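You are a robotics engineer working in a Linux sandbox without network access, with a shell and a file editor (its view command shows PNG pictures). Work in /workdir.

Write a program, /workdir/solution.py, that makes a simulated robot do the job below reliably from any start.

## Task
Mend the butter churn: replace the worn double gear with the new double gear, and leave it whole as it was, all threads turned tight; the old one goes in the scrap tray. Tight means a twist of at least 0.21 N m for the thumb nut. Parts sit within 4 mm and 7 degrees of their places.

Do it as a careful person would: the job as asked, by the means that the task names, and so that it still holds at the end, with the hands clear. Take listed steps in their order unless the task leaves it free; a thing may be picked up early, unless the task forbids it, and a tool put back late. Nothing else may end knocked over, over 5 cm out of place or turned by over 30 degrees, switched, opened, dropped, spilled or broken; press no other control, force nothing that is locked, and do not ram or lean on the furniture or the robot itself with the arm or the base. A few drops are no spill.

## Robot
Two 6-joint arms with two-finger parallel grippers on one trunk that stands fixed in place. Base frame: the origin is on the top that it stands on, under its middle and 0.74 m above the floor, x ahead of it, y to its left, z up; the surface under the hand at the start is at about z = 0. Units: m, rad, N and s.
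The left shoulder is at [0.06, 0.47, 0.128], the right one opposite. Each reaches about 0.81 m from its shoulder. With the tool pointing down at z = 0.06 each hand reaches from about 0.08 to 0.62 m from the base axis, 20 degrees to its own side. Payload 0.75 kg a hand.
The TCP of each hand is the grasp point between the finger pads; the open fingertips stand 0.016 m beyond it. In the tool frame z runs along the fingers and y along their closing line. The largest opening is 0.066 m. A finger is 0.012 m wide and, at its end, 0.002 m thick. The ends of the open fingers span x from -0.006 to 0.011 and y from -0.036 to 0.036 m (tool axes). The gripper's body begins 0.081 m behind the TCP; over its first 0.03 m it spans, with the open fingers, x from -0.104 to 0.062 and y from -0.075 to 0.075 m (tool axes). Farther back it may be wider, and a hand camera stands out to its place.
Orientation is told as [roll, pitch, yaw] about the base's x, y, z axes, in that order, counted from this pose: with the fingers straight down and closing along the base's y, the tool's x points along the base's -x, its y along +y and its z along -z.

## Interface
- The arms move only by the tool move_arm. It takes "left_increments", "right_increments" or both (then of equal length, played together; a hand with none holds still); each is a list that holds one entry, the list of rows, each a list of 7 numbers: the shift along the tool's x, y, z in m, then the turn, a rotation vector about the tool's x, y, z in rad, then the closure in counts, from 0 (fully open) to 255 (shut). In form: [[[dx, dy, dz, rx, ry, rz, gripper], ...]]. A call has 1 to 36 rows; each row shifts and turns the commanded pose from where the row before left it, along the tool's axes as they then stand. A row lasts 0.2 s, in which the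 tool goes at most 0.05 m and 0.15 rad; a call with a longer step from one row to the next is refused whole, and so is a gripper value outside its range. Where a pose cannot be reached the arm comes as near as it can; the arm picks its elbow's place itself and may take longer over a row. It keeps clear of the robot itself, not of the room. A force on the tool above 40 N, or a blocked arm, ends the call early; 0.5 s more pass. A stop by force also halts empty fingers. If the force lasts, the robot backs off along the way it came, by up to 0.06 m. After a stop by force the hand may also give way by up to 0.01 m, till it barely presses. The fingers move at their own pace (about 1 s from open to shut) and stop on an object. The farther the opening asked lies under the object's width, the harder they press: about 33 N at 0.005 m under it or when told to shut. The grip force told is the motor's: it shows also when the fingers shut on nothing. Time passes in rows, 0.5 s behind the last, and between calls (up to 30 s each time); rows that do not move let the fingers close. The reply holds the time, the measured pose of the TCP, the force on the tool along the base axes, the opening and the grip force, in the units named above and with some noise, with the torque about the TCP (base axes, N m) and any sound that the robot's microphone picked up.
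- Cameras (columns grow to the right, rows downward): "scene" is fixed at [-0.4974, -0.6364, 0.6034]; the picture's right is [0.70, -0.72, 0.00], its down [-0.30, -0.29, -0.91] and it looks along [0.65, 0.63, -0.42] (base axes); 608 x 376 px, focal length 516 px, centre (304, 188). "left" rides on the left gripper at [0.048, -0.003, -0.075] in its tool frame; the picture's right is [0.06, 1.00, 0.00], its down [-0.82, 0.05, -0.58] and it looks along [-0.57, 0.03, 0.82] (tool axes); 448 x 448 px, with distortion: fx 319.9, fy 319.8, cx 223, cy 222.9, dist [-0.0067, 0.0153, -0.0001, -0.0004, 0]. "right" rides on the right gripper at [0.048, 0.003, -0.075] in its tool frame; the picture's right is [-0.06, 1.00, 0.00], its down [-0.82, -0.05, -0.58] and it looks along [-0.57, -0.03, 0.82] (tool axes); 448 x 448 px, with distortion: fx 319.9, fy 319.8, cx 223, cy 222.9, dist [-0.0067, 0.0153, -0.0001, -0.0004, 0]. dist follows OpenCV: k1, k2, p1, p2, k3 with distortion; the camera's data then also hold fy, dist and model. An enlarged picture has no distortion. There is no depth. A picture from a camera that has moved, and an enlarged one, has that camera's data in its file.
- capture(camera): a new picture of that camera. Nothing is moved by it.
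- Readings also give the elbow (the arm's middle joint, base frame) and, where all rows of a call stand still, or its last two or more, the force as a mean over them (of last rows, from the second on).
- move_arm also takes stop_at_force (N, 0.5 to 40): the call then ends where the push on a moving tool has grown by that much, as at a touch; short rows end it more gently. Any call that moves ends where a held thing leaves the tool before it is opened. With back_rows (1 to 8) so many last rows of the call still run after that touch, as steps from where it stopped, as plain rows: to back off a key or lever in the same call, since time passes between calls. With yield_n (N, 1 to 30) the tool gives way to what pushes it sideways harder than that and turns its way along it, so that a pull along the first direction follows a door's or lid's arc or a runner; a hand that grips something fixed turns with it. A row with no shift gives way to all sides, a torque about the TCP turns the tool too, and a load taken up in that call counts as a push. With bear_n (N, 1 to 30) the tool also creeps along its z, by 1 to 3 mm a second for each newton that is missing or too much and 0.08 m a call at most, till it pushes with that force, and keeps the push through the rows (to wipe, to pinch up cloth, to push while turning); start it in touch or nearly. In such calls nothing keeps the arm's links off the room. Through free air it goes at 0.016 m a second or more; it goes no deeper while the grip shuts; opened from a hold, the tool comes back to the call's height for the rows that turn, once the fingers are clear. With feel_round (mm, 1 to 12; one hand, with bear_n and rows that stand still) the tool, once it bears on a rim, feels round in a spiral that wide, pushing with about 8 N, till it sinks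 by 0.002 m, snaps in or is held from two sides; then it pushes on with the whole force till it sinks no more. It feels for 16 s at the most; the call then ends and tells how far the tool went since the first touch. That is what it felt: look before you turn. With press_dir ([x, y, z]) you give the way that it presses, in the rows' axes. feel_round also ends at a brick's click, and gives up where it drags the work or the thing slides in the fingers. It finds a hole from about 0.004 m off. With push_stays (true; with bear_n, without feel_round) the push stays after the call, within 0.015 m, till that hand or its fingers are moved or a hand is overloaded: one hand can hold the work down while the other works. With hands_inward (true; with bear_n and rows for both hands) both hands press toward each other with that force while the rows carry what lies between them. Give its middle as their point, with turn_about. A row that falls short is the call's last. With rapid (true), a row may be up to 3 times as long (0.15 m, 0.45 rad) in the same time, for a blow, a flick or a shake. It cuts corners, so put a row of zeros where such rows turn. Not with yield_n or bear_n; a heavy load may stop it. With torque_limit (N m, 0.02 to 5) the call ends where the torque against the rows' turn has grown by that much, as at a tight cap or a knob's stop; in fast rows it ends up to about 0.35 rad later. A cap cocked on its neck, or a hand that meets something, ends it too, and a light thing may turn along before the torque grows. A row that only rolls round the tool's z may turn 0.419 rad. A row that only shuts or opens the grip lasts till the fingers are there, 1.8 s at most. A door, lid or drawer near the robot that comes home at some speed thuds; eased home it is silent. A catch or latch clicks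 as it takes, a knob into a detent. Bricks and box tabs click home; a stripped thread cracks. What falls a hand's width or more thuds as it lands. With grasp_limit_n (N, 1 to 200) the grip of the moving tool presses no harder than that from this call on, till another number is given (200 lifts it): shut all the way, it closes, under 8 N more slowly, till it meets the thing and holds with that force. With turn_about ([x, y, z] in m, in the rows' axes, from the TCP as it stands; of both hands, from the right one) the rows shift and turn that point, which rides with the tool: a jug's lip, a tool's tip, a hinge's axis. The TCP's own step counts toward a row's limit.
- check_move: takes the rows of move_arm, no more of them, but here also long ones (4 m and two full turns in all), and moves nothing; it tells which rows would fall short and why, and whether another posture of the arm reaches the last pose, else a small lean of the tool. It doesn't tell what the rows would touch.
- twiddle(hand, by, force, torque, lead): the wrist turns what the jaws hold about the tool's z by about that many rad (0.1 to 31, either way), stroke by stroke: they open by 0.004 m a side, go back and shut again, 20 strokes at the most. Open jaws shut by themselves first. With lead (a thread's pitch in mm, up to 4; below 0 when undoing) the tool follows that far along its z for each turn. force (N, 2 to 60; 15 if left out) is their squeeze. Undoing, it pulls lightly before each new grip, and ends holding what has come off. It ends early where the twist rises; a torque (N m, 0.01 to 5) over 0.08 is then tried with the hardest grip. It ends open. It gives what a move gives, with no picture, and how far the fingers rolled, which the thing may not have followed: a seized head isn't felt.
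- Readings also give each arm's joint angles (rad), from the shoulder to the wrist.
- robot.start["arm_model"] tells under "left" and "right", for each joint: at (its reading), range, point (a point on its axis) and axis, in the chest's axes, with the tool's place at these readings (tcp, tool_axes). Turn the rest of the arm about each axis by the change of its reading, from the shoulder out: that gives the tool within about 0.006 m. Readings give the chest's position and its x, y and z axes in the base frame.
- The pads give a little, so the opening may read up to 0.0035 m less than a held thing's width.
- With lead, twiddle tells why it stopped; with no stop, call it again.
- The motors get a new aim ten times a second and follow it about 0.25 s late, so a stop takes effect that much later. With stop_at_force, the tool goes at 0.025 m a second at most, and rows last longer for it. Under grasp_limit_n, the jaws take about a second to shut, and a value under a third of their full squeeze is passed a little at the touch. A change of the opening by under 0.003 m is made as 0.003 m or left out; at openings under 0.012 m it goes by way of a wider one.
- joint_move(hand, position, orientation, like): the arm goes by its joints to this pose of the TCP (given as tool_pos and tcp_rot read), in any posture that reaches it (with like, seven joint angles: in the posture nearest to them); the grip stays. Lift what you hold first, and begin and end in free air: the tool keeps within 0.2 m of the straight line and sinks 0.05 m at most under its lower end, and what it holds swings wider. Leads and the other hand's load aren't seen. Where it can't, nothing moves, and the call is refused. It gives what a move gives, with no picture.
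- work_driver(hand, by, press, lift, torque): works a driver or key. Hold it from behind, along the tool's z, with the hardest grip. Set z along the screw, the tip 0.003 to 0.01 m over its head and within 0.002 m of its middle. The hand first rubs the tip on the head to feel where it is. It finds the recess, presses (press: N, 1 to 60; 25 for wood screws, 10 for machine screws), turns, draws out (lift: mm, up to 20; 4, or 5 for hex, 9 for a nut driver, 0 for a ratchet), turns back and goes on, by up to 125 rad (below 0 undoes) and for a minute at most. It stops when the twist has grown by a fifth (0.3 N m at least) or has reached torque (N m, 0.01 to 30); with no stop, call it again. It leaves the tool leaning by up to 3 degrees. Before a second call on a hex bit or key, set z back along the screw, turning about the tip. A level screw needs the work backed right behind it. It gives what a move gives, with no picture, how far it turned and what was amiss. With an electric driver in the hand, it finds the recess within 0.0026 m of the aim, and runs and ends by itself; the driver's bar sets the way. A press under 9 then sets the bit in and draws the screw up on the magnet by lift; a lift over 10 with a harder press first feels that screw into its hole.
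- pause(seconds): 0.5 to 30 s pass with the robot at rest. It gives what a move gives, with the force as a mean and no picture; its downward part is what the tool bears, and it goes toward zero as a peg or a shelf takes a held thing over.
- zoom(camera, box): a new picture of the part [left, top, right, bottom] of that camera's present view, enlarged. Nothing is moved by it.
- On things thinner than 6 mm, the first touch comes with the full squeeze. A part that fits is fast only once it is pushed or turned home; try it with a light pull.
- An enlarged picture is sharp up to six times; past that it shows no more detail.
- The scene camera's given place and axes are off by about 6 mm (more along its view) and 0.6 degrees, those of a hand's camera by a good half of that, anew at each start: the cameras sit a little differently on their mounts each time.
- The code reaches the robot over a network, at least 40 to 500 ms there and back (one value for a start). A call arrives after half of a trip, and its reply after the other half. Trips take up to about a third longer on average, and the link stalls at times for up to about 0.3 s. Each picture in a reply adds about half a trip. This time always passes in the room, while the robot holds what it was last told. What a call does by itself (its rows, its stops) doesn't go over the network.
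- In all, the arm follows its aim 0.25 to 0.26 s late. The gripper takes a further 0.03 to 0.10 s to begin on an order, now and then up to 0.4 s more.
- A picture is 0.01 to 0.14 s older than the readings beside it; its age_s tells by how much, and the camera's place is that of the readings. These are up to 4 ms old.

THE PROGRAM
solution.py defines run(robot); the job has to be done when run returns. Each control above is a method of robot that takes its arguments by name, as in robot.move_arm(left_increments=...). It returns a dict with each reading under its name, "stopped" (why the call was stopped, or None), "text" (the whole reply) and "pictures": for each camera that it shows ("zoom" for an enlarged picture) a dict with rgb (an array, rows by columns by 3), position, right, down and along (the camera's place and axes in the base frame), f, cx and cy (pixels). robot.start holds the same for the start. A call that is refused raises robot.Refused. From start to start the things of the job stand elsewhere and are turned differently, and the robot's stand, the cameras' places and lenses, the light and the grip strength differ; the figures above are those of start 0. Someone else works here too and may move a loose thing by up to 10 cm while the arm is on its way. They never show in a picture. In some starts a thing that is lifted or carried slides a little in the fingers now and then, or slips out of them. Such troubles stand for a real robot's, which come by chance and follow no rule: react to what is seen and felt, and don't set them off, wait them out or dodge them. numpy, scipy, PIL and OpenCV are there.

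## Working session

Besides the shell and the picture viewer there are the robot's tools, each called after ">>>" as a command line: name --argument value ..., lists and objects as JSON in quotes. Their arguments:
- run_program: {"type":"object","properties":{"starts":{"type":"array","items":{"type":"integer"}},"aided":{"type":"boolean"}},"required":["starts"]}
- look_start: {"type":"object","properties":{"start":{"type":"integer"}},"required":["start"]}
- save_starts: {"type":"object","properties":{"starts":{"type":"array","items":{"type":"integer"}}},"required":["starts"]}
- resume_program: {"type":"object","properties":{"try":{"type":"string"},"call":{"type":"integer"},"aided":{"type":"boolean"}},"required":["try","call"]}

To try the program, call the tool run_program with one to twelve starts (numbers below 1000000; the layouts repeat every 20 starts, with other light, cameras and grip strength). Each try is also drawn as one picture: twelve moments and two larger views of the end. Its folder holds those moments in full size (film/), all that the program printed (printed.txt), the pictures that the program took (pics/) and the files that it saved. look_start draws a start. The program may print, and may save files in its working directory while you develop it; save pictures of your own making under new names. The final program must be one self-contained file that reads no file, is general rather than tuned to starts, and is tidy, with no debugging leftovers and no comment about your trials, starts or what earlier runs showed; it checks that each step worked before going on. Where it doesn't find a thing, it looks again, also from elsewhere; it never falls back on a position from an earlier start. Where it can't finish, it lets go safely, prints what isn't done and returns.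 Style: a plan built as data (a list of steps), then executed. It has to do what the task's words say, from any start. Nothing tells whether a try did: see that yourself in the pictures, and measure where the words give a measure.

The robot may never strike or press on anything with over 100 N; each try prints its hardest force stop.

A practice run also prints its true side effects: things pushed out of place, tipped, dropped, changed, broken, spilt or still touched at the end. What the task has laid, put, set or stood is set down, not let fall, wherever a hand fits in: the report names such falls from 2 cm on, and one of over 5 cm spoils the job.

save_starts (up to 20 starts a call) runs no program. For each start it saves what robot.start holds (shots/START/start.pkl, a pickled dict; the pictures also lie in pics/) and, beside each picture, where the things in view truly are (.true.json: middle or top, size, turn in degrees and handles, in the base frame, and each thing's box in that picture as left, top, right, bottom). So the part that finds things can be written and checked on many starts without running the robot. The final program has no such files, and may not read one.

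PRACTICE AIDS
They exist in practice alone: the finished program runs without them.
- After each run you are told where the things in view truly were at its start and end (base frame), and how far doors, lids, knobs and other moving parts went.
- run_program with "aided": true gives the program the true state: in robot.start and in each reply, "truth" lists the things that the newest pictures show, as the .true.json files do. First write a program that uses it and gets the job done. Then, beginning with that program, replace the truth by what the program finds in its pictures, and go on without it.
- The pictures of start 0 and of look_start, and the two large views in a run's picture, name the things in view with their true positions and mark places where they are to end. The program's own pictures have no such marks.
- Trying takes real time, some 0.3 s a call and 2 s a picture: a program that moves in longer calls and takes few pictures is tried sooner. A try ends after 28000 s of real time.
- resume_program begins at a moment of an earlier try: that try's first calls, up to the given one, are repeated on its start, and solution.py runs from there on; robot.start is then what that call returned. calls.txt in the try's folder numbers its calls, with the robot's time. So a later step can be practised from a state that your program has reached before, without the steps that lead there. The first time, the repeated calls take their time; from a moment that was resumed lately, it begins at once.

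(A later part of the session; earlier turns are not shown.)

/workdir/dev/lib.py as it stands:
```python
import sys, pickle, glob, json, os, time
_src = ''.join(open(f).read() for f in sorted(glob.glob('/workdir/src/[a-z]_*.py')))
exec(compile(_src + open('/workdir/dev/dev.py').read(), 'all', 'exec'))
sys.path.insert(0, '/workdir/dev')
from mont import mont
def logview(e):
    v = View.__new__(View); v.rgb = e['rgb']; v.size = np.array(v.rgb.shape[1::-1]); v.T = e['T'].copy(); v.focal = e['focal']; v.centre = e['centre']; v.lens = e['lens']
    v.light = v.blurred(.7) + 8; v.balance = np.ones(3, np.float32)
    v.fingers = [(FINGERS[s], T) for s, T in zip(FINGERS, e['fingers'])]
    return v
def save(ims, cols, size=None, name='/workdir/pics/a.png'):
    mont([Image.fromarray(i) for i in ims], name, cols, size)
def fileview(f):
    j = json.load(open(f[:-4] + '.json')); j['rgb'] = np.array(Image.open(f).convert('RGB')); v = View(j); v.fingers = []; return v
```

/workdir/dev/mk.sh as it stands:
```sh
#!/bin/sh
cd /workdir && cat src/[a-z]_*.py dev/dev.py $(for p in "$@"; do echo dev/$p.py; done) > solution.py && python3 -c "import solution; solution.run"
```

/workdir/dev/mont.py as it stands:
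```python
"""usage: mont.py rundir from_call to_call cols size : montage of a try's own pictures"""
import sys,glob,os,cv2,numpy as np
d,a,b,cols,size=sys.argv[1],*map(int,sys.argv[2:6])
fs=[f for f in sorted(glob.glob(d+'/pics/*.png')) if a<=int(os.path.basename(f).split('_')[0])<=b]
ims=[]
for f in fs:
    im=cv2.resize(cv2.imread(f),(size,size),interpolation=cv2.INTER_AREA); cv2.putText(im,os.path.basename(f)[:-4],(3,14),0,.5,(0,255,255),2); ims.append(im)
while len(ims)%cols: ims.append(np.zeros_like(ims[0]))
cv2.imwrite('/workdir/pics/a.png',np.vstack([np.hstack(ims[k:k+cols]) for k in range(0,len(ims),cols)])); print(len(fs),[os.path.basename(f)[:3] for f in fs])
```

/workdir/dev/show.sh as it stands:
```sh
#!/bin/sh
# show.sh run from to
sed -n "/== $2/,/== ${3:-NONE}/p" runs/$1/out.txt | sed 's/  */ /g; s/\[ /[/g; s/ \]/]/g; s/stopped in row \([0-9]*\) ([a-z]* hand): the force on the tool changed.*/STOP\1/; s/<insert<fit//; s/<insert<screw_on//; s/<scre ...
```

View /workdir/pics/a.png

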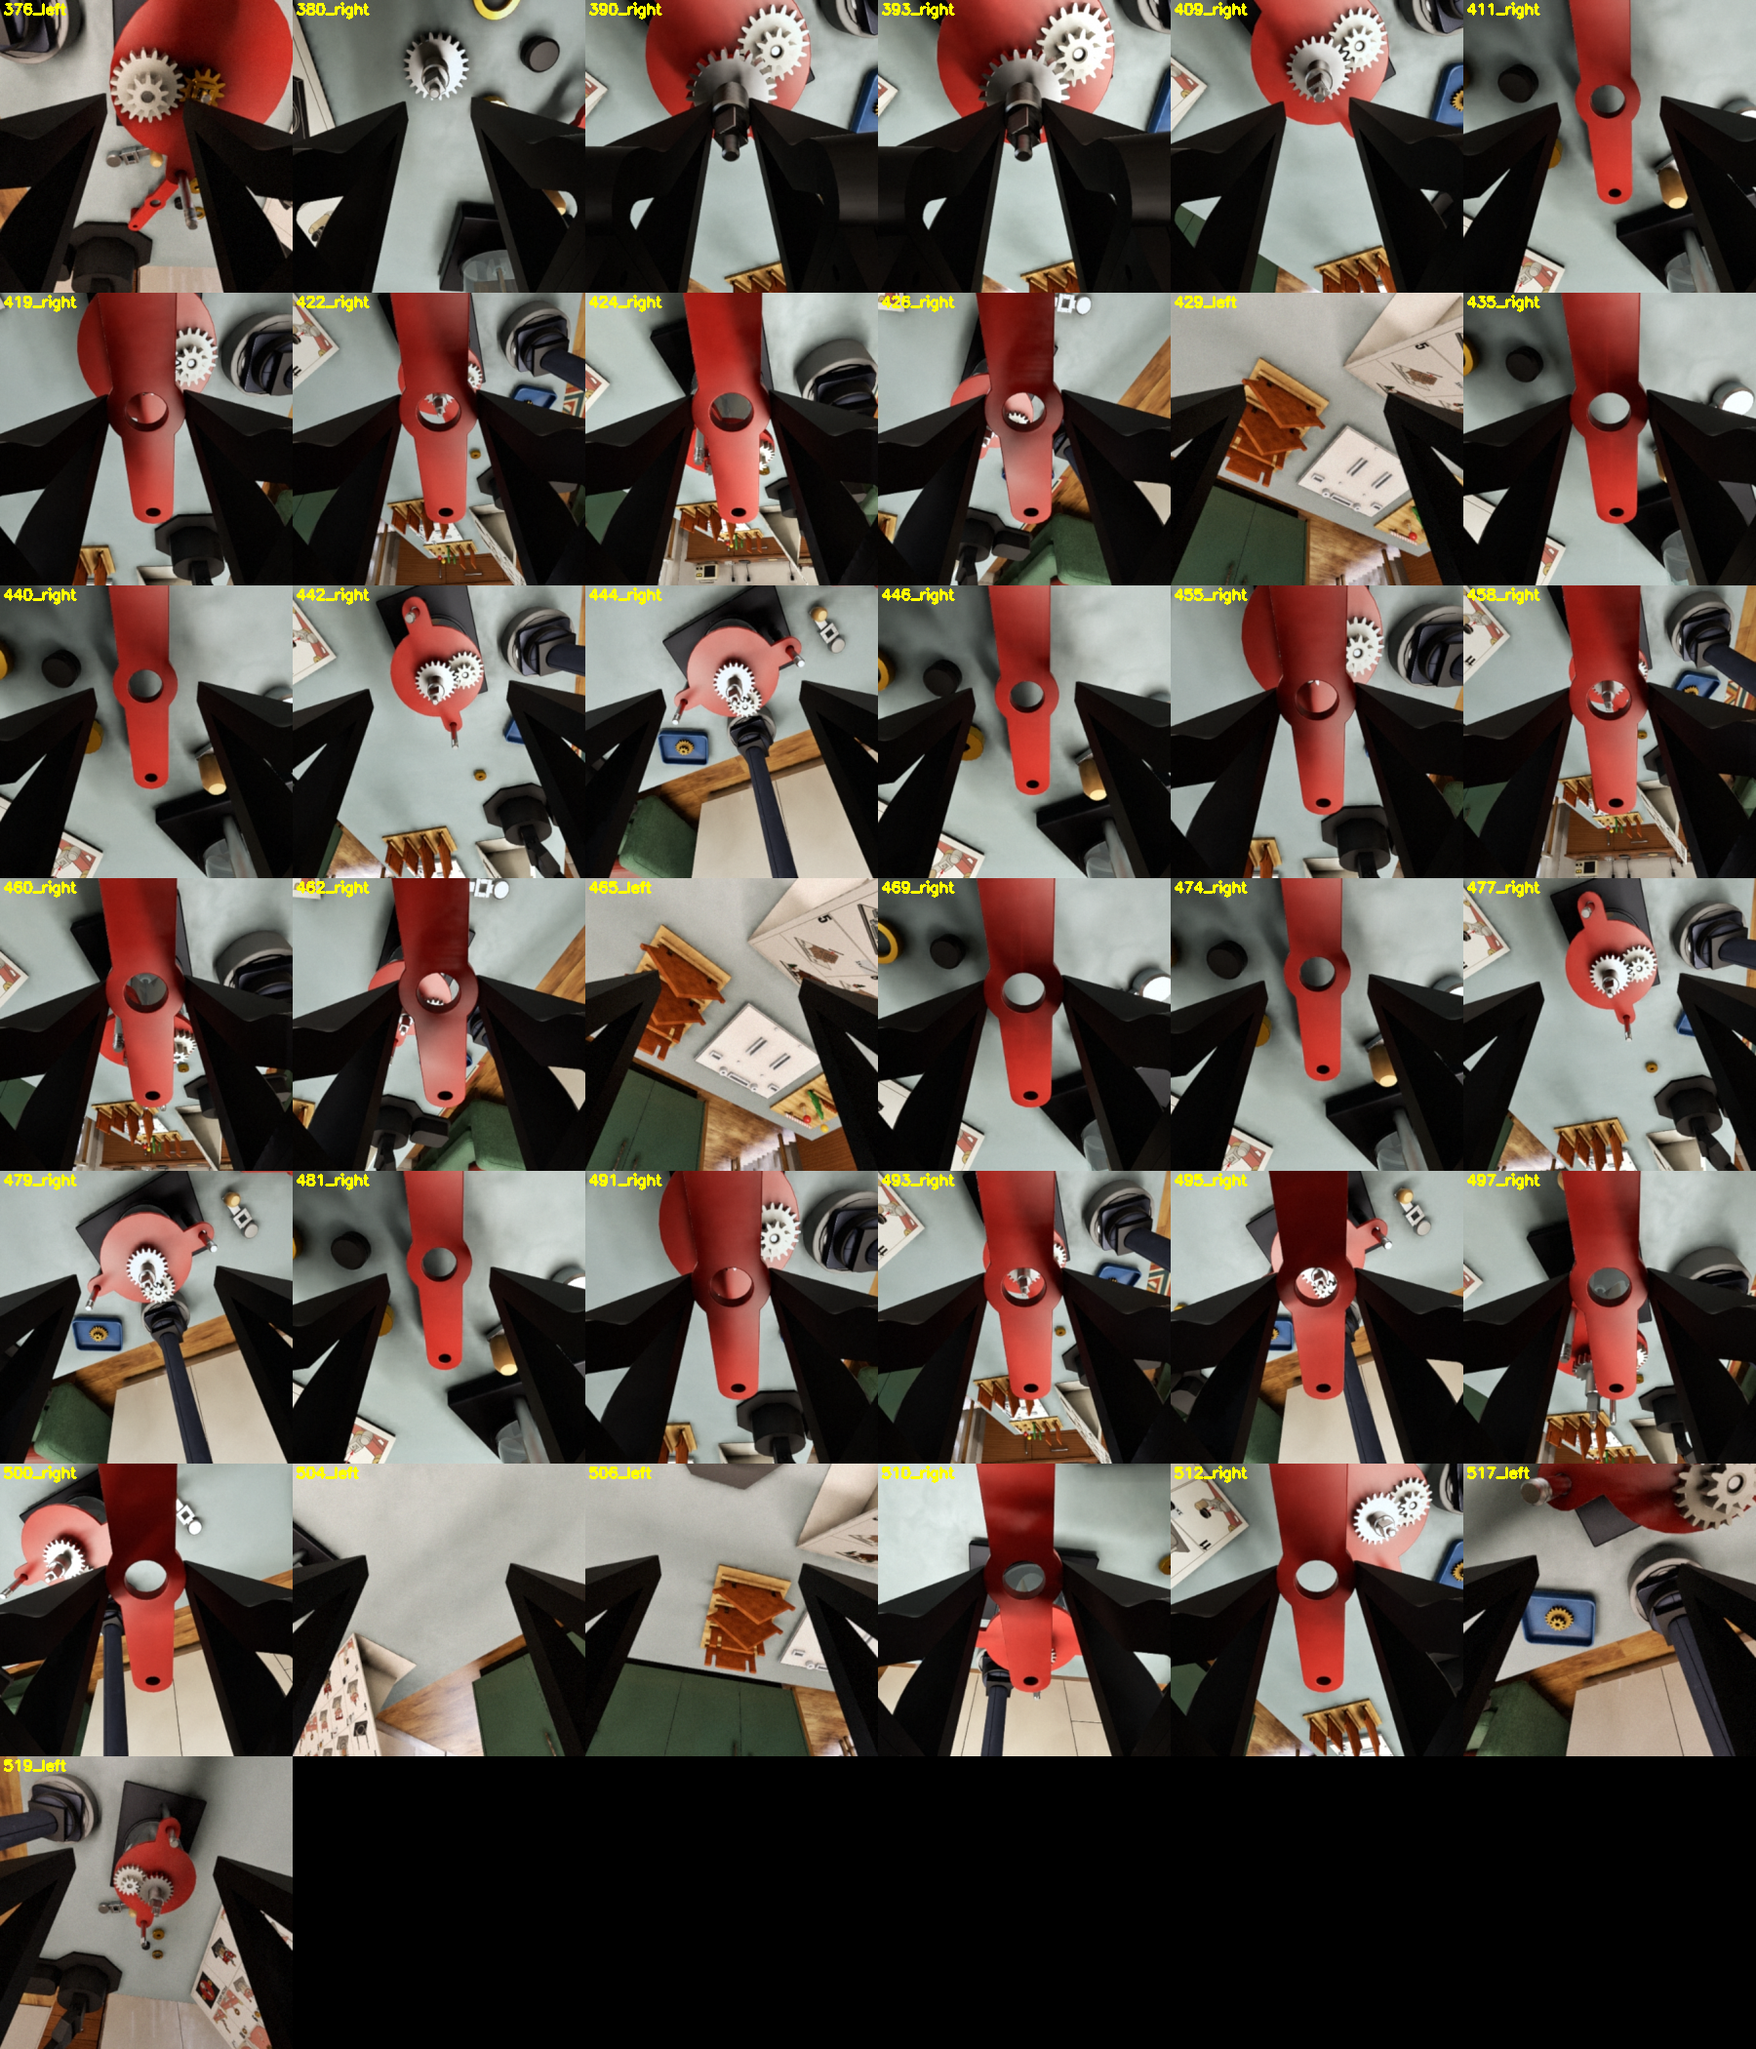

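```bash
cd /workdir && for d in runs/042_* runs/040_* runs/039_* runs/037_*; do echo "${d##*/}: $(sed -n '/== fit bridge/,/== screw_on/p' $d/out.txt | grep 'see.*churn' | sed -E 's/.*churn (T|F)[a-z]+ ([0-9./ ]+) change.*/\1 \2;/' | tr '\n' ' ')"; done; echo; echo lowest counts / scores of churn sightings; grep -h 'see.*churn True' runs/04[02]_*/out.txt runs/039_*/out.txt | sed -E 's/.*churn True ([0-9.]+)\/([0-9]+).*/\2 \1/' | sort -n | head -25 | tr '\n' ';'; echo; grep -h 'see.*churn True' runs/04[02]_*/out.txt runs/039_*/out.txt | sed -E 's/.*churn True ([0-9.]+)\/([0-9]+).*/\1 \2/' | sort -n | head -25 | tr '\n' ';'; echo; grep -c 'see.*churn False' runs/04*/out.txt runs/03*/out.txt | grep -v ':0'
```

```text
042_start145: T 0.83/367; T 0.84/389; T 0.73/889 0.68/888; 
042_start146: T 0.84/386; T 0.81/403; T 0.84/1036; 
042_start147: T 0.87/425; T 0.87/404; T 0.75/848; 
042_start148: T 0.86/415; T 0.85/416; T 0.76/917; 
042_start149: T 0.85/403; T 0.86/402; T 0.71/820 0.68/828; 
042_start152: T 0.93/413; T 0.92/463; T 0.91/1097; 
042_start153: T 0.85/333; T 0.86/380; T 0.78/917; 
042_start154: T 0.89/386; T 0.89/393; T 0.71/852 0.69/858; 
042_start158: T 0.80/374; T 0.80/355; T 0.68/816 0.66/814; 
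042_start159: T 0.92/482; T 0.91/447; T 0.89/1062; 
040_start121: T 0.88/330; T 0.84/328; T 0.73/857 0.69/862; 
040_start122: T 0.84/382; T 0.79/397; T 0.72/870 0.65/865; 
040_start123: T 0.93/482; T 0.92/470; T 0.81/1010; 
040_start130: T 0.85/326; T 0.83/401; T 0.85/1011; 
040_start131: F 0.80/49; F 0.97/74; T 0.81/253; F 0.81/25; T 0.83/273; F 0.88/28; T 0.87/465; T 0.86/474; T 0.81/1074; 
040_start137: T 0.90/459; T 0.90/412; T 0.89/1057; 
039_start120: T 0.81/409; T 0.81/375; T 0.77/930; 
039_start124: T 0.87/353; T 0.85/345; T 0.72/858 0.72/867; 
039_start125: T 0.84/294; T 0.85/363; T 0.83/970; 
039_start137: 
037_start115: T 0.89/385; T 0.87/365; T 0.84/1027; 
037_start116: T 0.83/338; T 0.83/324; T 0.74/866 0.67/863; 

lowest counts / scores of churn sightings
154 0.79;156 0.87;159 0.85;167 0.78;183 0.76;185 0.79;195 0.87;196 0.87;197 0.82;202 0.93;204 0.90;224 0.97;226 0.97;227 0.76;230 0.94;230 0.95;231 0.90;232 0.99;232 0.99;235 0.98;240 0.82;240 0.99;243 0.89;253 0.81;264 0.87;
0.63 529;0.63 710;0.63 836;0.65 536;0.66 528;0.66 553;0.66 560;0.66 591;0.66 684;0.66 866;0.66 876;0.67 833;0.67 928;0.68 1037;0.68 612;0.68 645;0.68 671;0.68 680;0.68 696;0.68 816;0.68 842;0.69 574;0.69 576;0.69 587;0.69 711;
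runs/040_start121/out.txt:5
runs/040_start122/out.txt:3
runs/040_start123/out.txt:4
runs/040_start130/out.txt:3
runs/040_start131/out.txt:11
runs/040_start137/out.txt:4
runs/041_start126/out.txt:6
runs/041_start127/out.txt:26
runs/041_start128/out.txt:5
runs/041_start129/out.txt:11
runs/042_start145/out.txt:4
runs/042_start146/out.txt:3
runs/042_start147/out.txt:3
runs/042_start148/out.txt:3
runs/042_start149/out.txt:3
runs/042_start152/out.txt:6
runs/042_start153/out.txt:4
runs/042_start154/out.txt:3
runs/042_start158/out.txt:3
runs/042_start159/out.txt:6
runs/032_start93/out.txt:4
runs/032_start96/out.txt:59
runs/033_start103/out.txt:4
runs/033_start106/out.txt:5
runs/033_start97/out.txt:10
runs/034_start107/out.txt:2
runs/034_start108/out.txt:1
runs/037_start115/out.txt:7
runs/037_start116/out.txt:3
runs/038_start114/out.txt:71
runs/038_start118/out.txt:68
runs/039_start120/out.txt:3
runs/039_start124/out.txt:4
runs/039_start125/out.txt:4
runs/039_start137/out.txt:4
```

```bash
cd /workdir && W=200 sh dev/show.sh 040_start131 'fit bridge' 'screw_on' | head -60; echo; for d in runs/042_* runs/040_* runs/039_*; do awk -v d=${d##*/} '/^== /{step=$2" "$3" "$4} /see.*churn False/{print d, step, $4,$5}' $d/out.txt; done | sed 's/ from//' | awk '{k=$2" "$3" "($4 ~ /\//?"":$4); a[k]=a[k]" "$(NF-1)"|"$NF} END{for(k in a) print k":"a[k]}' | cut -c1-900
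```

```text
== fit bridge from call 371
 r #372 t725 travel<reach_for<take p [135.77 -272.77 68.01] r0.48 miss [1.92 2.85 0.8 0.29 -0.03 -0.2] F [-0.2 0.3 1.8] Mz -0.01 w49.0 
 see[80] bridge True 0.82/271 change [-0. -0.63 0.08 0.09 -0.35 -0.04] tilt 0.5 z 0.3
 r #374 t726 go<reach_for<take p [132.64 -276.78 59.49] r0.48 miss [-0.85 -0.38 0.19 0.23 0.36 -0.15] F [1.1 -0.3 1.4] Mz 0.02 w49.0 
 r #375 t727 go<reach_for<take p [132.56 -275.46 42.92] r0.49 miss [-1.02 1.03 0.61 -0.19 0.19 0.09] F [0.2 0. 1.4] Mz -0.03 w49.0 
 r #376 t728 go<settle<reach_for p [133.31 -276.62 41.98] r0.49 miss [-0.26 -0.12 -0.33 0.12 -0.22 0.05] F [1.3 1.5 -0.1] Mz -0.02 w49.0 
 r #377 t729 grip<lift<take p [133.69 -276.39 41.9] r0.50 miss F [0.3 -0.2 -0.1] Mz 0.02 w35.3 
 r #378 t731 go<lift<take p [132.92 -275.88 55.34] r0.50 miss [-0.58 0.46 -1.56 -0.29 0.07 0.02] F [0.5 0.1 -3.] Mz 0.00 w35.3 
 LOST #379 [132.56 -277.44 178.4] 0.0 ['stopped in row 6 (right hand): the held thing left the tool; the commanded pose is now the measured one']
fit bridge: the part slipped out of the right hand
 r #380 t734 grip<write_off_drops<take_stock p [132.66 -277.35 178.7] r0.50 miss [-36.57 -251.9 -65.13 -0.56 -0.75 -56.43] F [-0.9 0. -0.4] Mz -0.02 w66.1 
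 r #381 t736 travel<look_at<picture_of p [89.71 -317.19 175.41] r0.82 miss [-1.48 1.24 0.04 -0.09 0.15 0.08] F [0. 0.4 0.2] Mz -0.01 w66.1 
 see[81] churn False 0.80/49 change [0. 0. 0. 0. 0. 0.] tilt 0.5 z -0.8
 recognise[81] bridge [130.32 -279.72 0.] 0.28/93 0.72/293 0.27/102 0.91/305 [130.93 -271.31 7.] yaw 41.0 tilt 80.5 2
 recognise[81] bridge [123. -300.98 -0.] 0.35/179 0.71/291 0.28/158 0.89/303 [130.91 -271.35 7.09] yaw 41.1 tilt 80.5 2
 r #383 t757 travel<look_at<picture_of p [166.47 -324.2 171.61] r-1.63 miss [0.97 -1.34 -1.95 -0.08 0.39 -0.21] F [0.1 -0.3 1.9] Mz 0.03 w66.1 
 see[82] churn False 0.97/74 change [0. 0. 0. 0. 0. 0.] tilt 0.5 z -0.8
 recognise[82] bridge [142.31 -284.94 0.] 0.71/244 0.94/336 0.60/201 [130.35 -272.06 10.7] yaw 40.0 tilt 75.6 1
 r #385 t769 travel<reach_for<take p [197.76 -243.36 66.43] r1.60 miss [-2.08 -0.24 1.22 -0.15 -0.13 0.59] F [-0.4 -0.1 1.5] Mz 0.04 w32.9 
 see[83] bridge True 0.80/183 change [-0.19 -1.21 2.84 -0.02 -0.18 -0.31] tilt 80.3 z 9.8
 r #387 t770 go<reach_for<take p [198.16 -243.99 58.88] r1.61 miss [-0.7 -0.47 -1.5 -0.06 0.47 -0.55] F [-0.2 0.3 0.] Mz 0.00 w32.9 
 r #388 t773 go<reach_for<take p [195.86 -235.49 24.19] r1.58 miss [0.49 2.56 0.82 0.2 -0.19 0.34] F [0.6 -0.1 1.5] Mz 0.00 w32.9 
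 r #389 t774 go<settle<reach_for p [195.97 -237.22 23.88] r1.59 miss [0.62 0.83 0.5 -0.02 -0.02 -0.01] F [1.8 1.2 -0.8] Mz -0.01 w32.9 
 r #390 t775 go<settle<reach_for p [195.07 -238.22 22.87] r1.59 miss [-0.3 -0.17 -0.5 -0.09 0.07 -0.04] F [1.5 1.5 -0.6] Mz -0.01 w32.9 
 r #391 t776 grip<lift<take p [195.17 -238.43 23.07] r1.58 miss F [2.1 2.6 -0.1] Mz 0.00 w20.3 
 r #392 t779 go<lift<take p [200.19 -247.48 67.94] r1.60 miss [0.71 -2.5 -0.01 -0.09 -0.06 -0.05] F [-0.1 0.8 -4.] Mz -0.03 w20.3 
 r #394 t788 travel<bring<park p [-4.3 -228.83 63.99] r2.30 miss [2.55 2.93 1.53 0.15 0.07 -0.19] F [-0.8 -0.7 -0.4] Mz -0.07 w20.3 
 see[84] bridge False 0.36/80 0.41/64 change [0. 0. 0. -0. 0. 0.] tilt 20.4 z 45.0
 r #396 t790 go<touch_down<park p [-7.54 -232.81 36.92] r2.49 miss [-0.69 -1.04 -0.54 0.21 -0.07 0.06] F [-0.2 0. 0.1] Mz -0.04 w20.3 
 r #397 t794 go<touch_down<park p [-6.46 -231.28 17.02] r2.63 miss [0.39 0.49 6.56 0.34 -0.68 0.72] F [-1.4 1.5 -0.2] Mz 0.03 w20.3 STOP14
 r #398 t795 grip<let_go<park p [-6.74 -231.68 16.98] r2.62 miss F [-1.4 0.4 0.6] Mz 0.03 w33.1 
 r #399 t797 go<let_go<park p [-23.56 -262.89 45.95] r2.45 miss [0.47 -0.68 -0.27 -0.38 -0. -0.28] F [0.4 0. -2.6] Mz 0.07 w33.3 
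 r #400 t802 travel<look_at<picture_of p [64.27 -297.69 168.54] r-0.04 miss [2.33 -3.01 -2.61 -1.08 -0.16 -0.62] F [-0.4 0.5 -0.5] Mz 0.01 w66.1 
 see[85] churn True 0.81/253 change [-1.77 0.52 0.2 -0.81 -0.06 -1.02] tilt 0.5 z -0.6
 recognise[85] bridge [60.76 -258.66 0.] 0.84/277 0.48/162 0.59/194 [56.64 -260.4 -0.22] yaw 151.3 tilt 0.7 1
 recognise[85] bridge [70.26 -262.95 0.] 0.83/276 0.48/162 0.59/194 [56.61 -260.42 -0.15] yaw 151.3 tilt 0.8 1
 r #402 t810 travel<look_at<picture_of p [92.12 -264.05 169.83] r-1.61 miss [-0.46 0.63 -1.32 -0.1 0.15 0.15] F [-0.5 -1.5 -0.8] Mz -0.02 w66.1 
 see[86] churn False 0.81/25 change [0. 0. 0. 0. 0. 0.] tilt 0.5 z -0.6
 recognise[86] bridge [56.81 -260.25 0.] 0.91/299 0.36/151 0.61/183 [56.61 -260.92 0.22] yaw 151.4 tilt 1.4 1
 recognise[86] bridge [70.01 -269.34 0.] 0.91/300 0.43/170 0.61/247 [56.6 -260.93 0.21] yaw 151.4 tilt 1.5 1
 r #405 t824 travel<reach_for<take p [58.9 -261.92 69.31] r2.02 miss [-1.08 -1.07 2.12 -0.22 0.05 0.21] F [0.2 -0.6 1.5] Mz 0.04 w49.0 
 see[87] bridge True 0.84/275 change [1.15 0.08 0.05 1.5 -0.19 -0.19] tilt 0.4 z 0.3
 r #407 t825 go<reach_for<take p [60.52 -262.67 58.58] r2.03 miss [-0.33 -0.16 -0.67 0.11 -0.17 -0.21] F [-0.4 1.6 0.6] Mz 0.00 w49.0 
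 r #408 t827 go<reach_for<take p [59.55 -261.58 42.67] r2.02 miss [-1.19 0.89 0.43 0.13 0.21 0.03] F [-0.8 -0.1 1.8] Mz 0.02 w49.0 
 r #409 t828 go<settle<reach_for p [60.41 -262.84 41.29] r2.02 miss [-0.33 -0.38 -0.95 0.1 -0.09 0.26] F [-0.4 0.6 0.7] Mz 0.01 w49.0 
 r #410 t829 grip<lift<take p [60.92 -263.14 40.89] r2.02 miss F [0.7 0.3 3.1] Mz 0.01 w35.3 
 LOST #411 [62.12 -261.19 56.77] 0.0004 ['stopped in row 4 (right hand): the held thing left the tool; the commanded pose is now the measured one']
fit bridge: the part slipped out of the right hand
 r #412 t832 grip<write_off_drops<take_stock p [62.12 -261.19 56.77] r2.02 miss [1.15 1.97 0.88 0.12 -0.09 0.] F [-0.7 0. 0.1] Mz 0.01 w66.1 
 r #413 t838 travel<look_at<picture_of p [59.96 -295.57 170.4] r-0.04 miss [-0.42 -0.2 -0.75 0. 0.04 0.02] F [0.2 0.6 0.3] Mz -0.01 w66.1 
 see[88] churn True 0.83/273 change [-0.02 -0.52 0.41 0.02 -0.13 -0.2] tilt 0.4 z -0.2
 recognise[88] bridge [58.86 -259.36 0.] 0.83/294 0.47/171 0.57/204 [57.67 -258.85 -0.36] yaw 150.9 tilt 0.5 1
 recognise[88] bridge [69.14 -260.81 -0.] 0.84/299 0.47/172 0.59/211 [57.64 -258.91 -0.34] yaw 150.9 tilt 0.6 1
 r #415 t845 travel<look_at<picture_of p [93.95 -264.8 169.73] r-1.61 miss [0.44 -1.46 -1.42 -0.17 0.09 0.07] F [-0.9 -1.3 -0.4] Mz -0.02 w66.1 
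 see[89] churn False 0.88/28 change [0. 0. 0. 0. 0. 0.] tilt 0.4 z -0.2
 recognise[89] bridge [57.77 -258.75 0.] 0.92/306 0.34/152 0.52/168 [57.57 -259.49 0.29] yaw 151.0 tilt 1.3 1
 recognise[89] bridge [70.7 -267.89 0.] 0.92/308 0.35/143 0.63/193 [57.55 -259.5 0.22] yaw 151.0 tilt 1.3 1
 r #418 t859 travel<reach_for<take p [61.63 -258.86 69.32] r2.02 miss [0.83 0.71 2.1 -0.28 -0. -0.02] F [0.3 0.1 0.8] Mz 0.02 w49.0 
 see[90] bridge True 0.83/269 change [0.81 -0.01 -0.1 1.29 0.01 -0.16] tilt 0.5 z 0.1
 r #420 t860 go<reach_for<take p [61.61 -260.15 59.73] r2.02 miss [0.06 0.93 0.63 0.14 0.08 -0.46] F [0.2 2.1 -0.6] Mz -0.03 w49.0 

fit cap : 0.90/37|change 0.89/141|change
fit collar : 0.00/0|0.00/0 0.00/0|0.00/0 0.00/0|0.00/0
fit new gear: 0.85/138|change 0.91/122|change 0.00/0|0.00/0 0.00/0|0.82/14 0.00/0|0.00/0
fit bridge : 0.80/49|change 0.97/74|change 0.81/25|change 0.88/28|change
fit crank : 0.90/97|change
fit crank gear: 0.77/85|change 0.81/25|change
scrap worn gear: 0.92/86|change
look_round call : 0.00/0|0.00/0 0.00/0|0.00/0 0.92/93|change 0.00/0|0.00/0 0.00/0|0.00/0 0.00/0|0.00/0 0.00/0|0.00/0 0.00/0|0.00/0 0.00/0|0.00/0 0.00/0|0.00/0 0.00/0|0.00/0 0.00/0|0.00/0 0.00/0|0.00/0 0.00/0|0.00/0 0.93/82|change 0.00/0|0.00/0 0.94/29|change 0.00/0|0.00/0 0.00/0|0.00/0 0.82/99|change 0.00/0|0.00/0 0.00/0|0.00/0 0.00/0|0.00/0 0.00/0|0.00/0 0.00/0|0.00/0 0.00/0|0.00/0 0.95/18|change 0.74/88|0.24/57 0.00/0|0.00/0 0.00/0|0.00/0 0.96/25|change 0.00/0|0.00/0 0.00/0|0.00/0 0.00/0|0.00/0 0.00/0|0.00/0 0.00/0|0.00/0 0.98/103|change 0.00/0|0.00/0 0.86/113|change 0.00/0|0.00/0 0.00/0|0.00/0 0.00/0|0.00/0 0.00/0|0.00/0 0.00/0|0.00/0 0.00/0|0.00/0 0.74/91|0.83/100 0.00/0|0.00/0 0.91/79|change 0.90/66|change 0.00/0|0.00/0 0.00/0|0.00/0 0.00/0|0.00/0 0.00/0|0.00/0 0.00/0|0.00/0 0.00/0|0.00/0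 0.90/43|change 0.00/0|0.00/0 0.00/0|0.00/0 0.00/0|0.00/0 0.93/92|change 0.00/0|0.00/0 0.00/0|0.
```

```bash
cd /workdir && cp solution.py final_043.py && cat > dev/p3.py <<'E'
PLAN = PLAN[:13]
ATTEMPTS = 1
E
sh dev/mk.sh p3
```

```text
(no output)
```

>>> run_program --starts '[211]' --aided true

```text
start 211: the program ran to its end; ended at 830 s after 382 calls; force stops 0; side effects: none; picture: runs/044_start211/film.png
truly, at the start (base frame, m): churn frame middle [0.154, -0.033, 0.096], turned -89.0 degrees; churn jar middle [0.154, -0.033, 0.078], turned -89.0 degrees; churn paddle middle [0.154, -0.033, 0.094], turned -89.0 degrees; gear plate middle [0.154, -0.033, 0.148], turned -89.0 degrees; small gear middle [0.154, -0.033, 0.148], turned -89.0 degrees; new double gear middle [0.173, 0.126, 0.011], turned -125.0 degrees; crank gear middle [0.154, -0.033, 0.183], turned -89.0 degrees; gear bridge middle [0.154, -0.033, 0.16], turned -89.0 degrees; crank collar middle [0.154, -0.033, 0.183], turned -89.0 degrees; churn crank middle [0.159, -0.033, 0.208], turned -89.0 degrees; crank cap middle [0.154, -0.033, 0.211], turned -89.0 degrees; thumb nut middle [0.153, 0.039, 0.186], turned -89.0 degrees; thumb nut middle [0.156, -0.105, 0.186], turned -89.0 degrees; worn double gear middle [0.122, -0.033, 0.153], turned -89.0 degrees; churn scrap top [0.008, 0.164, 0.004], turned -119.0 degrees; window gable middle [0.32, 0.575, 0.073], turned 90.0 degrees
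truly, at the end (base frame, m): churn frame middle [0.155, -0.033, 0.096], turned -89.0 degrees; churn jar middle [0.155, -0.033, 0.078], turned -89.0 degrees; churn paddle middle [0.155, -0.033, 0.094], turned -89.0 degrees; gear plate middle [0.154, -0.033, 0.148], turned -89.0 degrees; small gear middle [0.155, -0.032, 0.148], turned -92.0 degrees; new double gear middle [0.122, -0.033, 0.153], turned -161.0 degrees; crank gear middle [0.155, -0.032, 0.183], turned -89.0 degrees; gear bridge middle [0.155, -0.032, 0.16], turned -89.0 degrees; crank collar middle [0.113, -0.219, 0.005], turned -14.0 degrees; churn crank middle [0.243, -0.336, 0.021], turned -55.0 degrees; crank cap middle [0.203, -0.296, 0.008], turned -131.0 degrees; thumb nut middle [0.144, 0.282, 0.008], turned -151.0 degrees; thumb nut middle [0.233, -0.257, 0.008], turned 142.0 degrees; worn double gear middle [0.008, 0.163, 0.015], turned -119.0 degrees; churn scrap top [0.008, 0.164, 0.004], turned -119.0 degrees; scrap tray middle [0.008, 0.164, 0.011], turned -119.0 degrees
```

```bash
cd /workdir && cp final_043.py solution.py; W=200 sh dev/show.sh 044_start211 'fit new gear' 'NONE' | grep -E 'see|==|recog'; python3 dev/v.py runs/044_start211 4 448 $(grep -o 'see\[[0-9]*\]' runs/044_start211/out.txt | tail -1 | tr -dc 0-9 | awk '{print $1-3":"$1+1}')
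```

```text
== fit new gear from call 315
 see[64] new gear True 0.87/485 change [0.1 -0.15 -0.09 0.28 -0.08 0.21] tilt 0.5 z 0.1
 see[65] new gear True 0.82/450 change [0.02 0.5 0.09 0.38 0.18 0.04] tilt 0.2 z 173.0
 see[65] churn True 0.83/281 change [0.12 0.46 -0.29 0.13 0.1 -0.17] tilt 0.1 z -0.6
 see[65] small gear True 0.79/167 change [-0.24 0.21 0.57 0.07 0.08 -0.2] place [-0.21 -0.24 142.58 -0.08 0.07 -0.2]
 see[66] new gear True 0.83/456 change [0.02 -0. 0.07 -0.12 -0.13 0.04] tilt 0.3 z 165.1
 see[66] churn True 0.85/313 change [0.13 0.24 -0.09 0.05 0.11 0.2] tilt 0.2 z -0.7
 see[66] small gear True 0.77/157 change [-0.08 -0.03 0.05 -0.13 0.13 -0.19] place [-0.18 -0.33 142.62 -0.21 -0.05 -0.4]
 see[67] churn True 0.73/754 0.70/751 change [-0.26 -0.22 -0.23 -1.11 0.03 -0.45] tilt 1.2 z -0.9
 see[67] new gear True 0.87/479 change [0.16 -0.1 -0.91 0.73 -0.25 0.44] place [0.04 -0.58 1.38 0.57 0.32 72.46]
== fit crank gear from call 338
 see[68] crank gear True 0.88/413 change [0.71 -0.25 0.47 -0.06 -0.14 0.13] tilt 0.4 z 0.2
 see[69] crank gear True 0.85/480 change [0.05 -0.23 -0. -0.31 -0.05 -0.21] tilt 1.5 z 176.0
 see[69] churn True 0.81/531 change [0.68 -0.96 0.34 1.08 -0.03 0.08] tilt 0.2 z -0.6
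 see[69] new gear True 0.81/390 change [-0.11 0.1 -0.44 0.03 0.38 -0.] place [-0.06 -0.69 0.94 0.27 0.59 72.46]
 see[70] crank gear True 0.85/478 change [-0.01 0.01 0.1 0.09 -0.06 0.01] tilt 0.1 z 167.6
 see[70] churn True 0.85/549 change [0.29 0.3 -0.05 -0.01 -0.04 -0.05] tilt 0.2 z -0.7
 see[70] new gear True 0.81/403 change [0.02 -0.02 -0.05 -0.13 -0.06 -0.] place [-0.04 -0.67 0.89 0.24 0.44 72.46]
 see[71] churn True 0.84/879 change [-0.2 -0.01 -0.15 0.07 0.01 0.09] tilt 0.1 z -0.8
 see[71] crank gear True 0.85/403 change [-0.16 -0.02 0.34 0.18 0.09 0.11] place [-0.09 0.57 1.14 -0. 0.16 0.]
== fit bridge from call 360
 see[72] bridge True 0.83/259 change [-0.14 0.02 0.77 0.22 -0.12 0.07] tilt 0.1 z 1.1
 see[73] bridge True 0.85/306 change [-0.21 0.22 -1.18 0.28 0.31 -0.23] tilt 0.7 z 199.1
 see[73] churn True 0.82/381 change [0.04 -0.01 -0.32 -0.02 0.17 0.04] tilt 0.3 z -1.1
 see[74] bridge True 0.84/304 change [0.07 0.09 -0.01 0.02 -0.12 0.01] tilt 0.6 z 189.3
 see[74] churn True 0.82/393 change [0.13 0.12 0.41 0.02 0.42 0.05] tilt 0.7 z -0.7
 see[75] churn True 0.82/987 change [-0.11 0.07 -0.54 0.03 -0.53 -0.12] tilt 0.2 z -1.3
 see[75] bridge True 0.88/245 change [0.21 -0.7 0.92 -0.62 0.1 0.17] place [0.12 -0.33 1.23 -0.14 -0.14 0.11]Traceback (most recent call last):
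  File "/workdir/dev/v.py", line 2, in <module>
    exec(open('/workdir/dev/lib.py').read())
    ~~~~^^^^^^^^^^^^^^^^^^^^^^^^^^^^^^^^^^^^
  File "<string>", line 5, in <module>
  File "/workdir/dev/mont.py", line 3, in <module>
    d,a,b,cols,size=sys.argv[1],*map(int,sys.argv[2:6])
                    ^^^^^^^^^^^^^^^^^^^^^^^^^^^^^^^^^^^
ValueError: invalid literal for int() with base 10: '72:76'
```

View /workdir/pics/a.png

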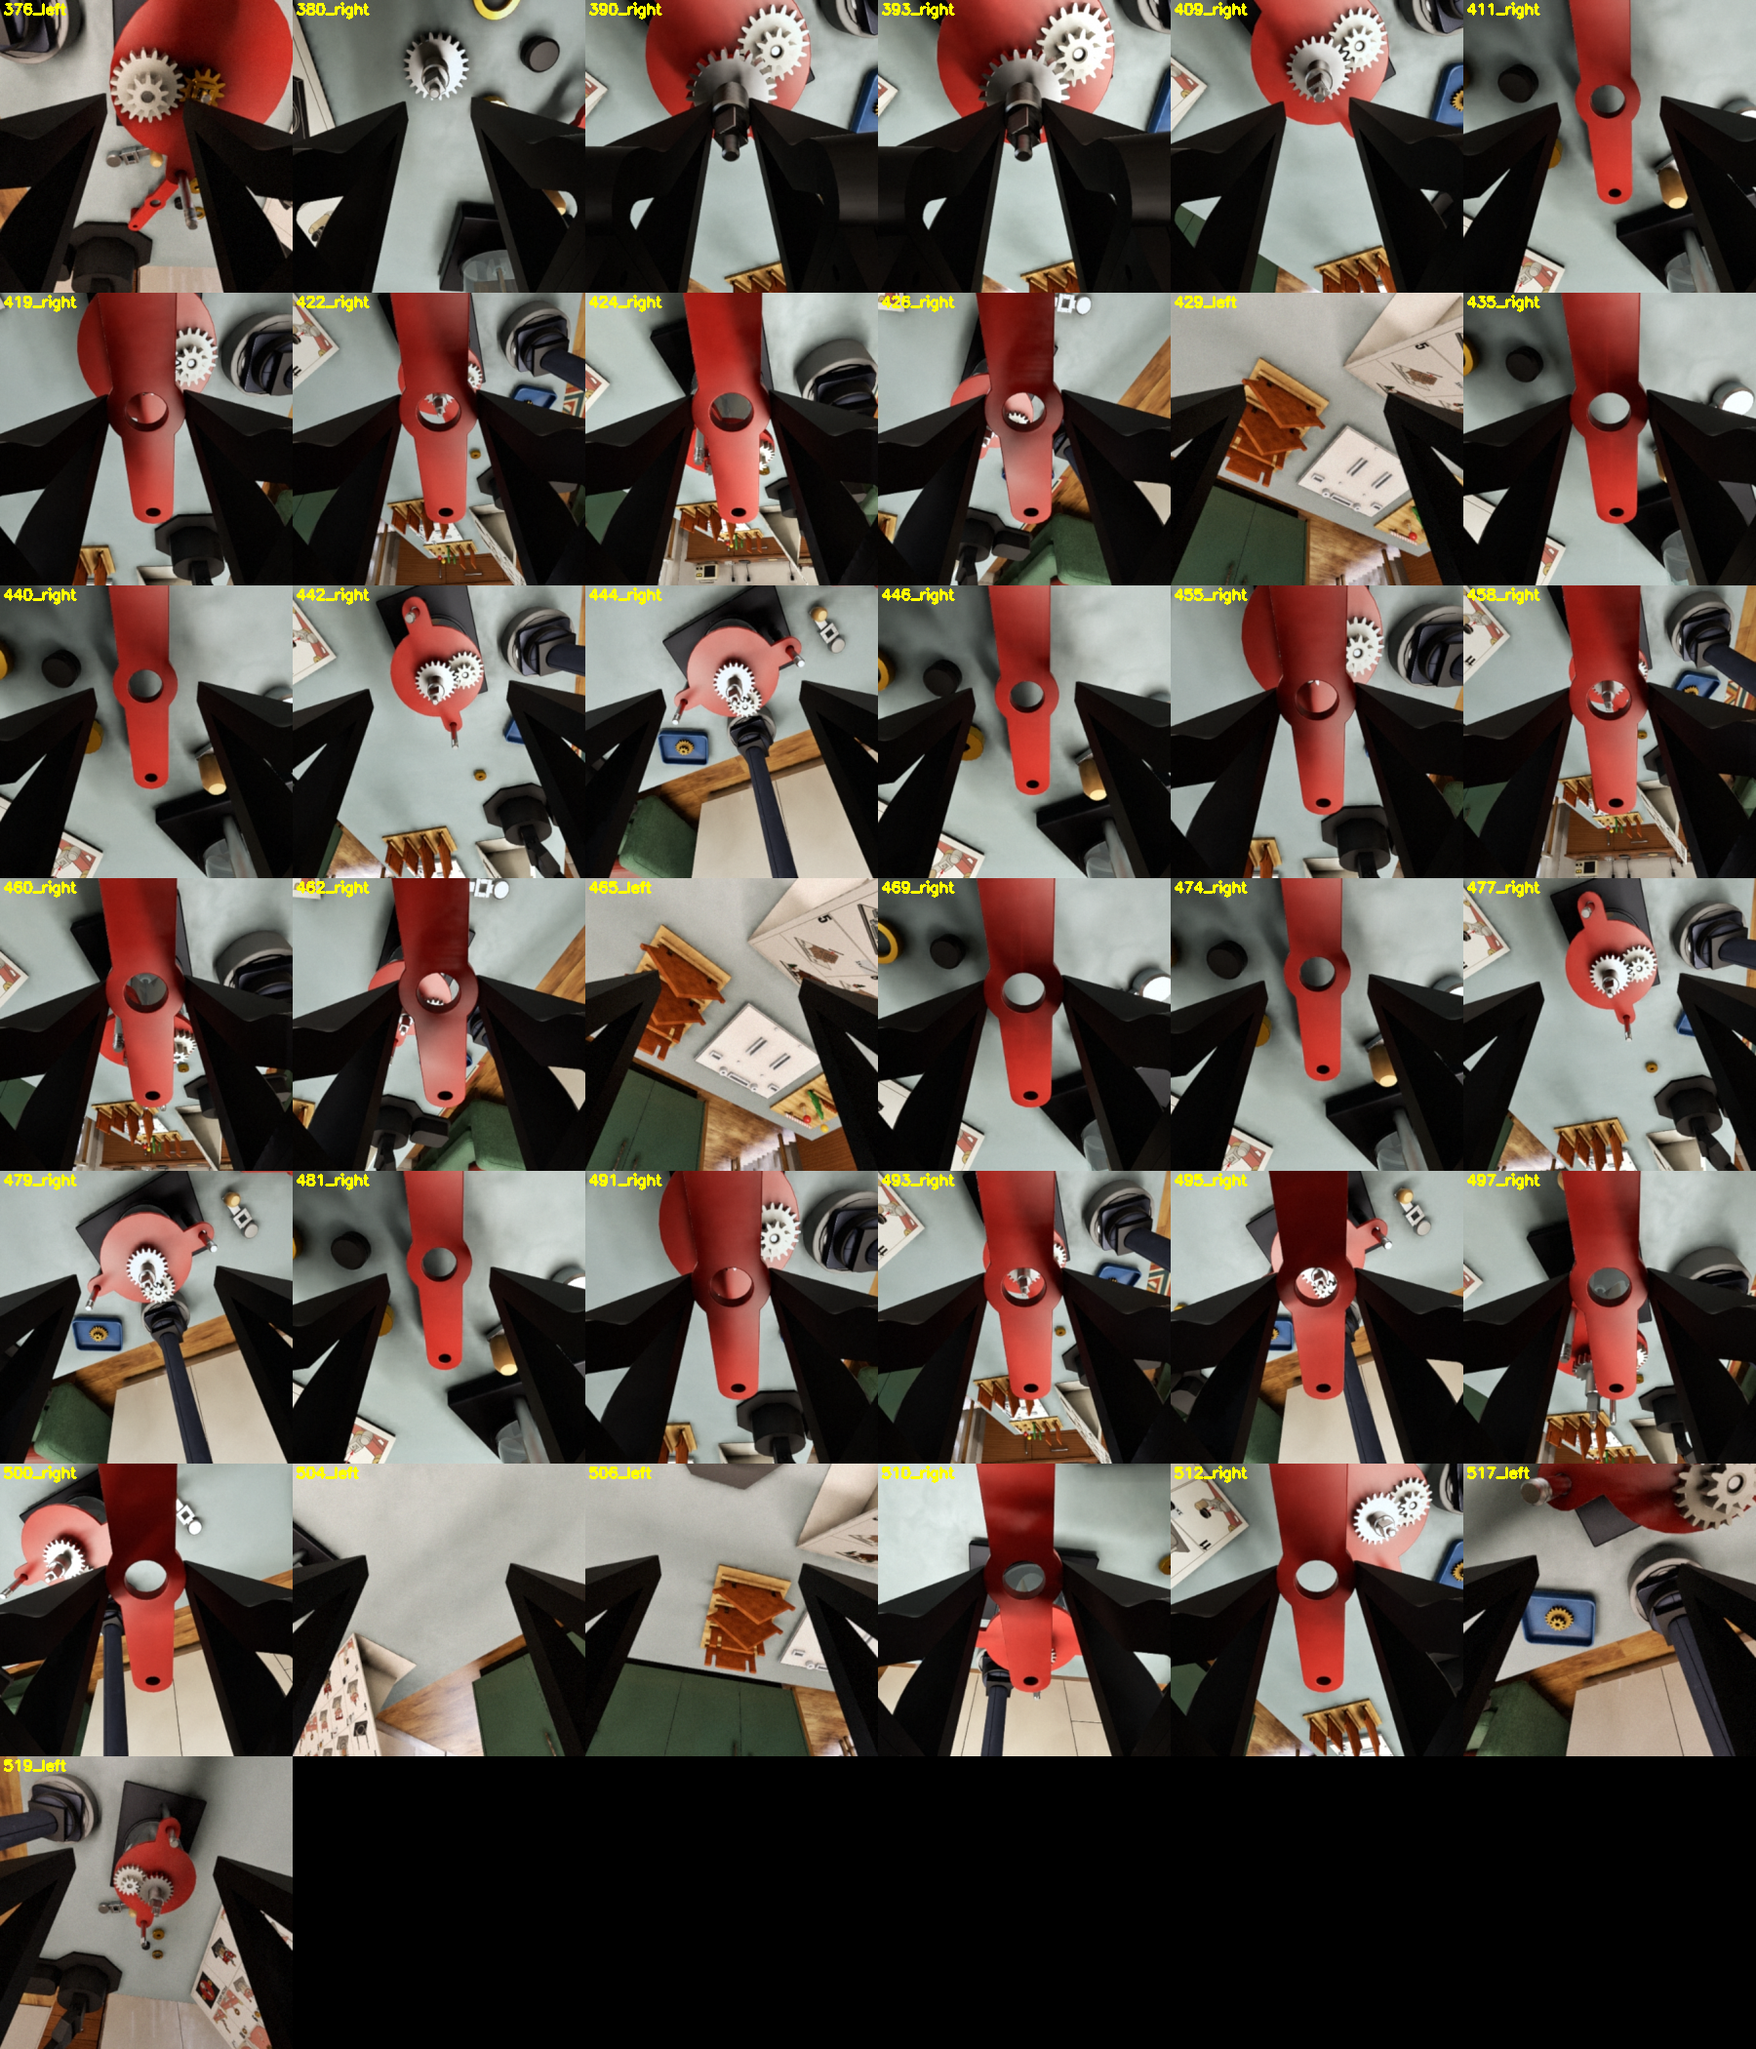

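```bash
cd /workdir && mv dev/mont.py dev/own.py && cat dev/lib.py && sed -n 12,40p dev/v.py && grep -l "mont" dev/*.py | head -20; ls dev/__pycache__ 2>/dev/null
```

```text
import sys, pickle, glob, json, os, time
_src = ''.join(open(f).read() for f in sorted(glob.glob('/workdir/src/[a-z]_*.py')))
exec(compile(_src + open('/workdir/dev/dev.py').read(), 'all', 'exec'))
sys.path.insert(0, '/workdir/dev')
from mont import mont
def logview(e):
    v = View.__new__(View); v.rgb = e['rgb']; v.size = np.array(v.rgb.shape[1::-1]); v.T = e['T'].copy(); v.focal = e['focal']; v.centre = e['centre']; v.lens = e['lens']
    v.light = v.blurred(.7) + 8; v.balance = np.ones(3, np.float32)
    v.fingers = [(FINGERS[s], T) for s, T in zip(FINGERS, e['fingers'])]
    return v
def save(ims, cols, size=None, name='/workdir/pics/a.png'):
    mont([Image.fromarray(i) for i in ims], name, cols, size)
def fileview(f):
    j = json.load(open(f[:-4] + '.json')); j['rgb'] = np.array(Image.open(f).convert('RGB')); v = View(j); v.fingers = []; return v
    return v
def mapim(room, items=()):
    im = np.zeros(room.bare.shape + (3,), np.uint8); im[room.table] = 70; im[room.bare] = 200; im[room.strange] = (im[room.strange] * .4 + [150, 0, 0]).astype(np.uint8)
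    im = cv2.resize(im, None, fx=5, fy=5, interpolation=cv2.INTER_NEAREST)
    for shape, T in list(items) + room.body:
        for p in apply(T, shape.dots): cv2.circle(im, tuple(int(x) for x in ((p - room.CORNER) / CELL * 5 + 2)[[1, 0]]), 1, (0, 0, 255), -1)
    return im[::-1, ::-1].copy()
if __name__ == '__main__':
    job, L = loadrun(sys.argv[1]); ims = []
    idx = [k for a in sys.argv[4:] for k in (range(*map(int, a.split(':'))) if ':' in a else [int(a)]) if k < len(L)]
    for k in idx:
        v = getview(job, L, k); items = []
        for name, T, ok in L[k]['fits']:
            t = job.things[name]; t.put(T, t.on)
        seen = {m.name: m for name, T, ok in L[k]['fits'] for m in job.group(job.things[name])}
        sc = 2 if int(sys.argv[3]) > 448 else 1
        im = draw(v, [m.item for m in seen.values()] + (job.room.body if os.environ.get('BODY') else []), v.fingers, sc) if not os.environ.get('RAW') else v.rgb.copy()
        cv2.putText(im, '%d %s' % (k, L[k]['tag']), (4, 20 * sc), 0, .6 * sc, (255, 255, 0), 2); ims.append(im)
    save(ims, int(sys.argv[2]), int(sys.argv[3]))
dev/lib.py
dev/own.py
dev/t6.py
dev/v.py
```

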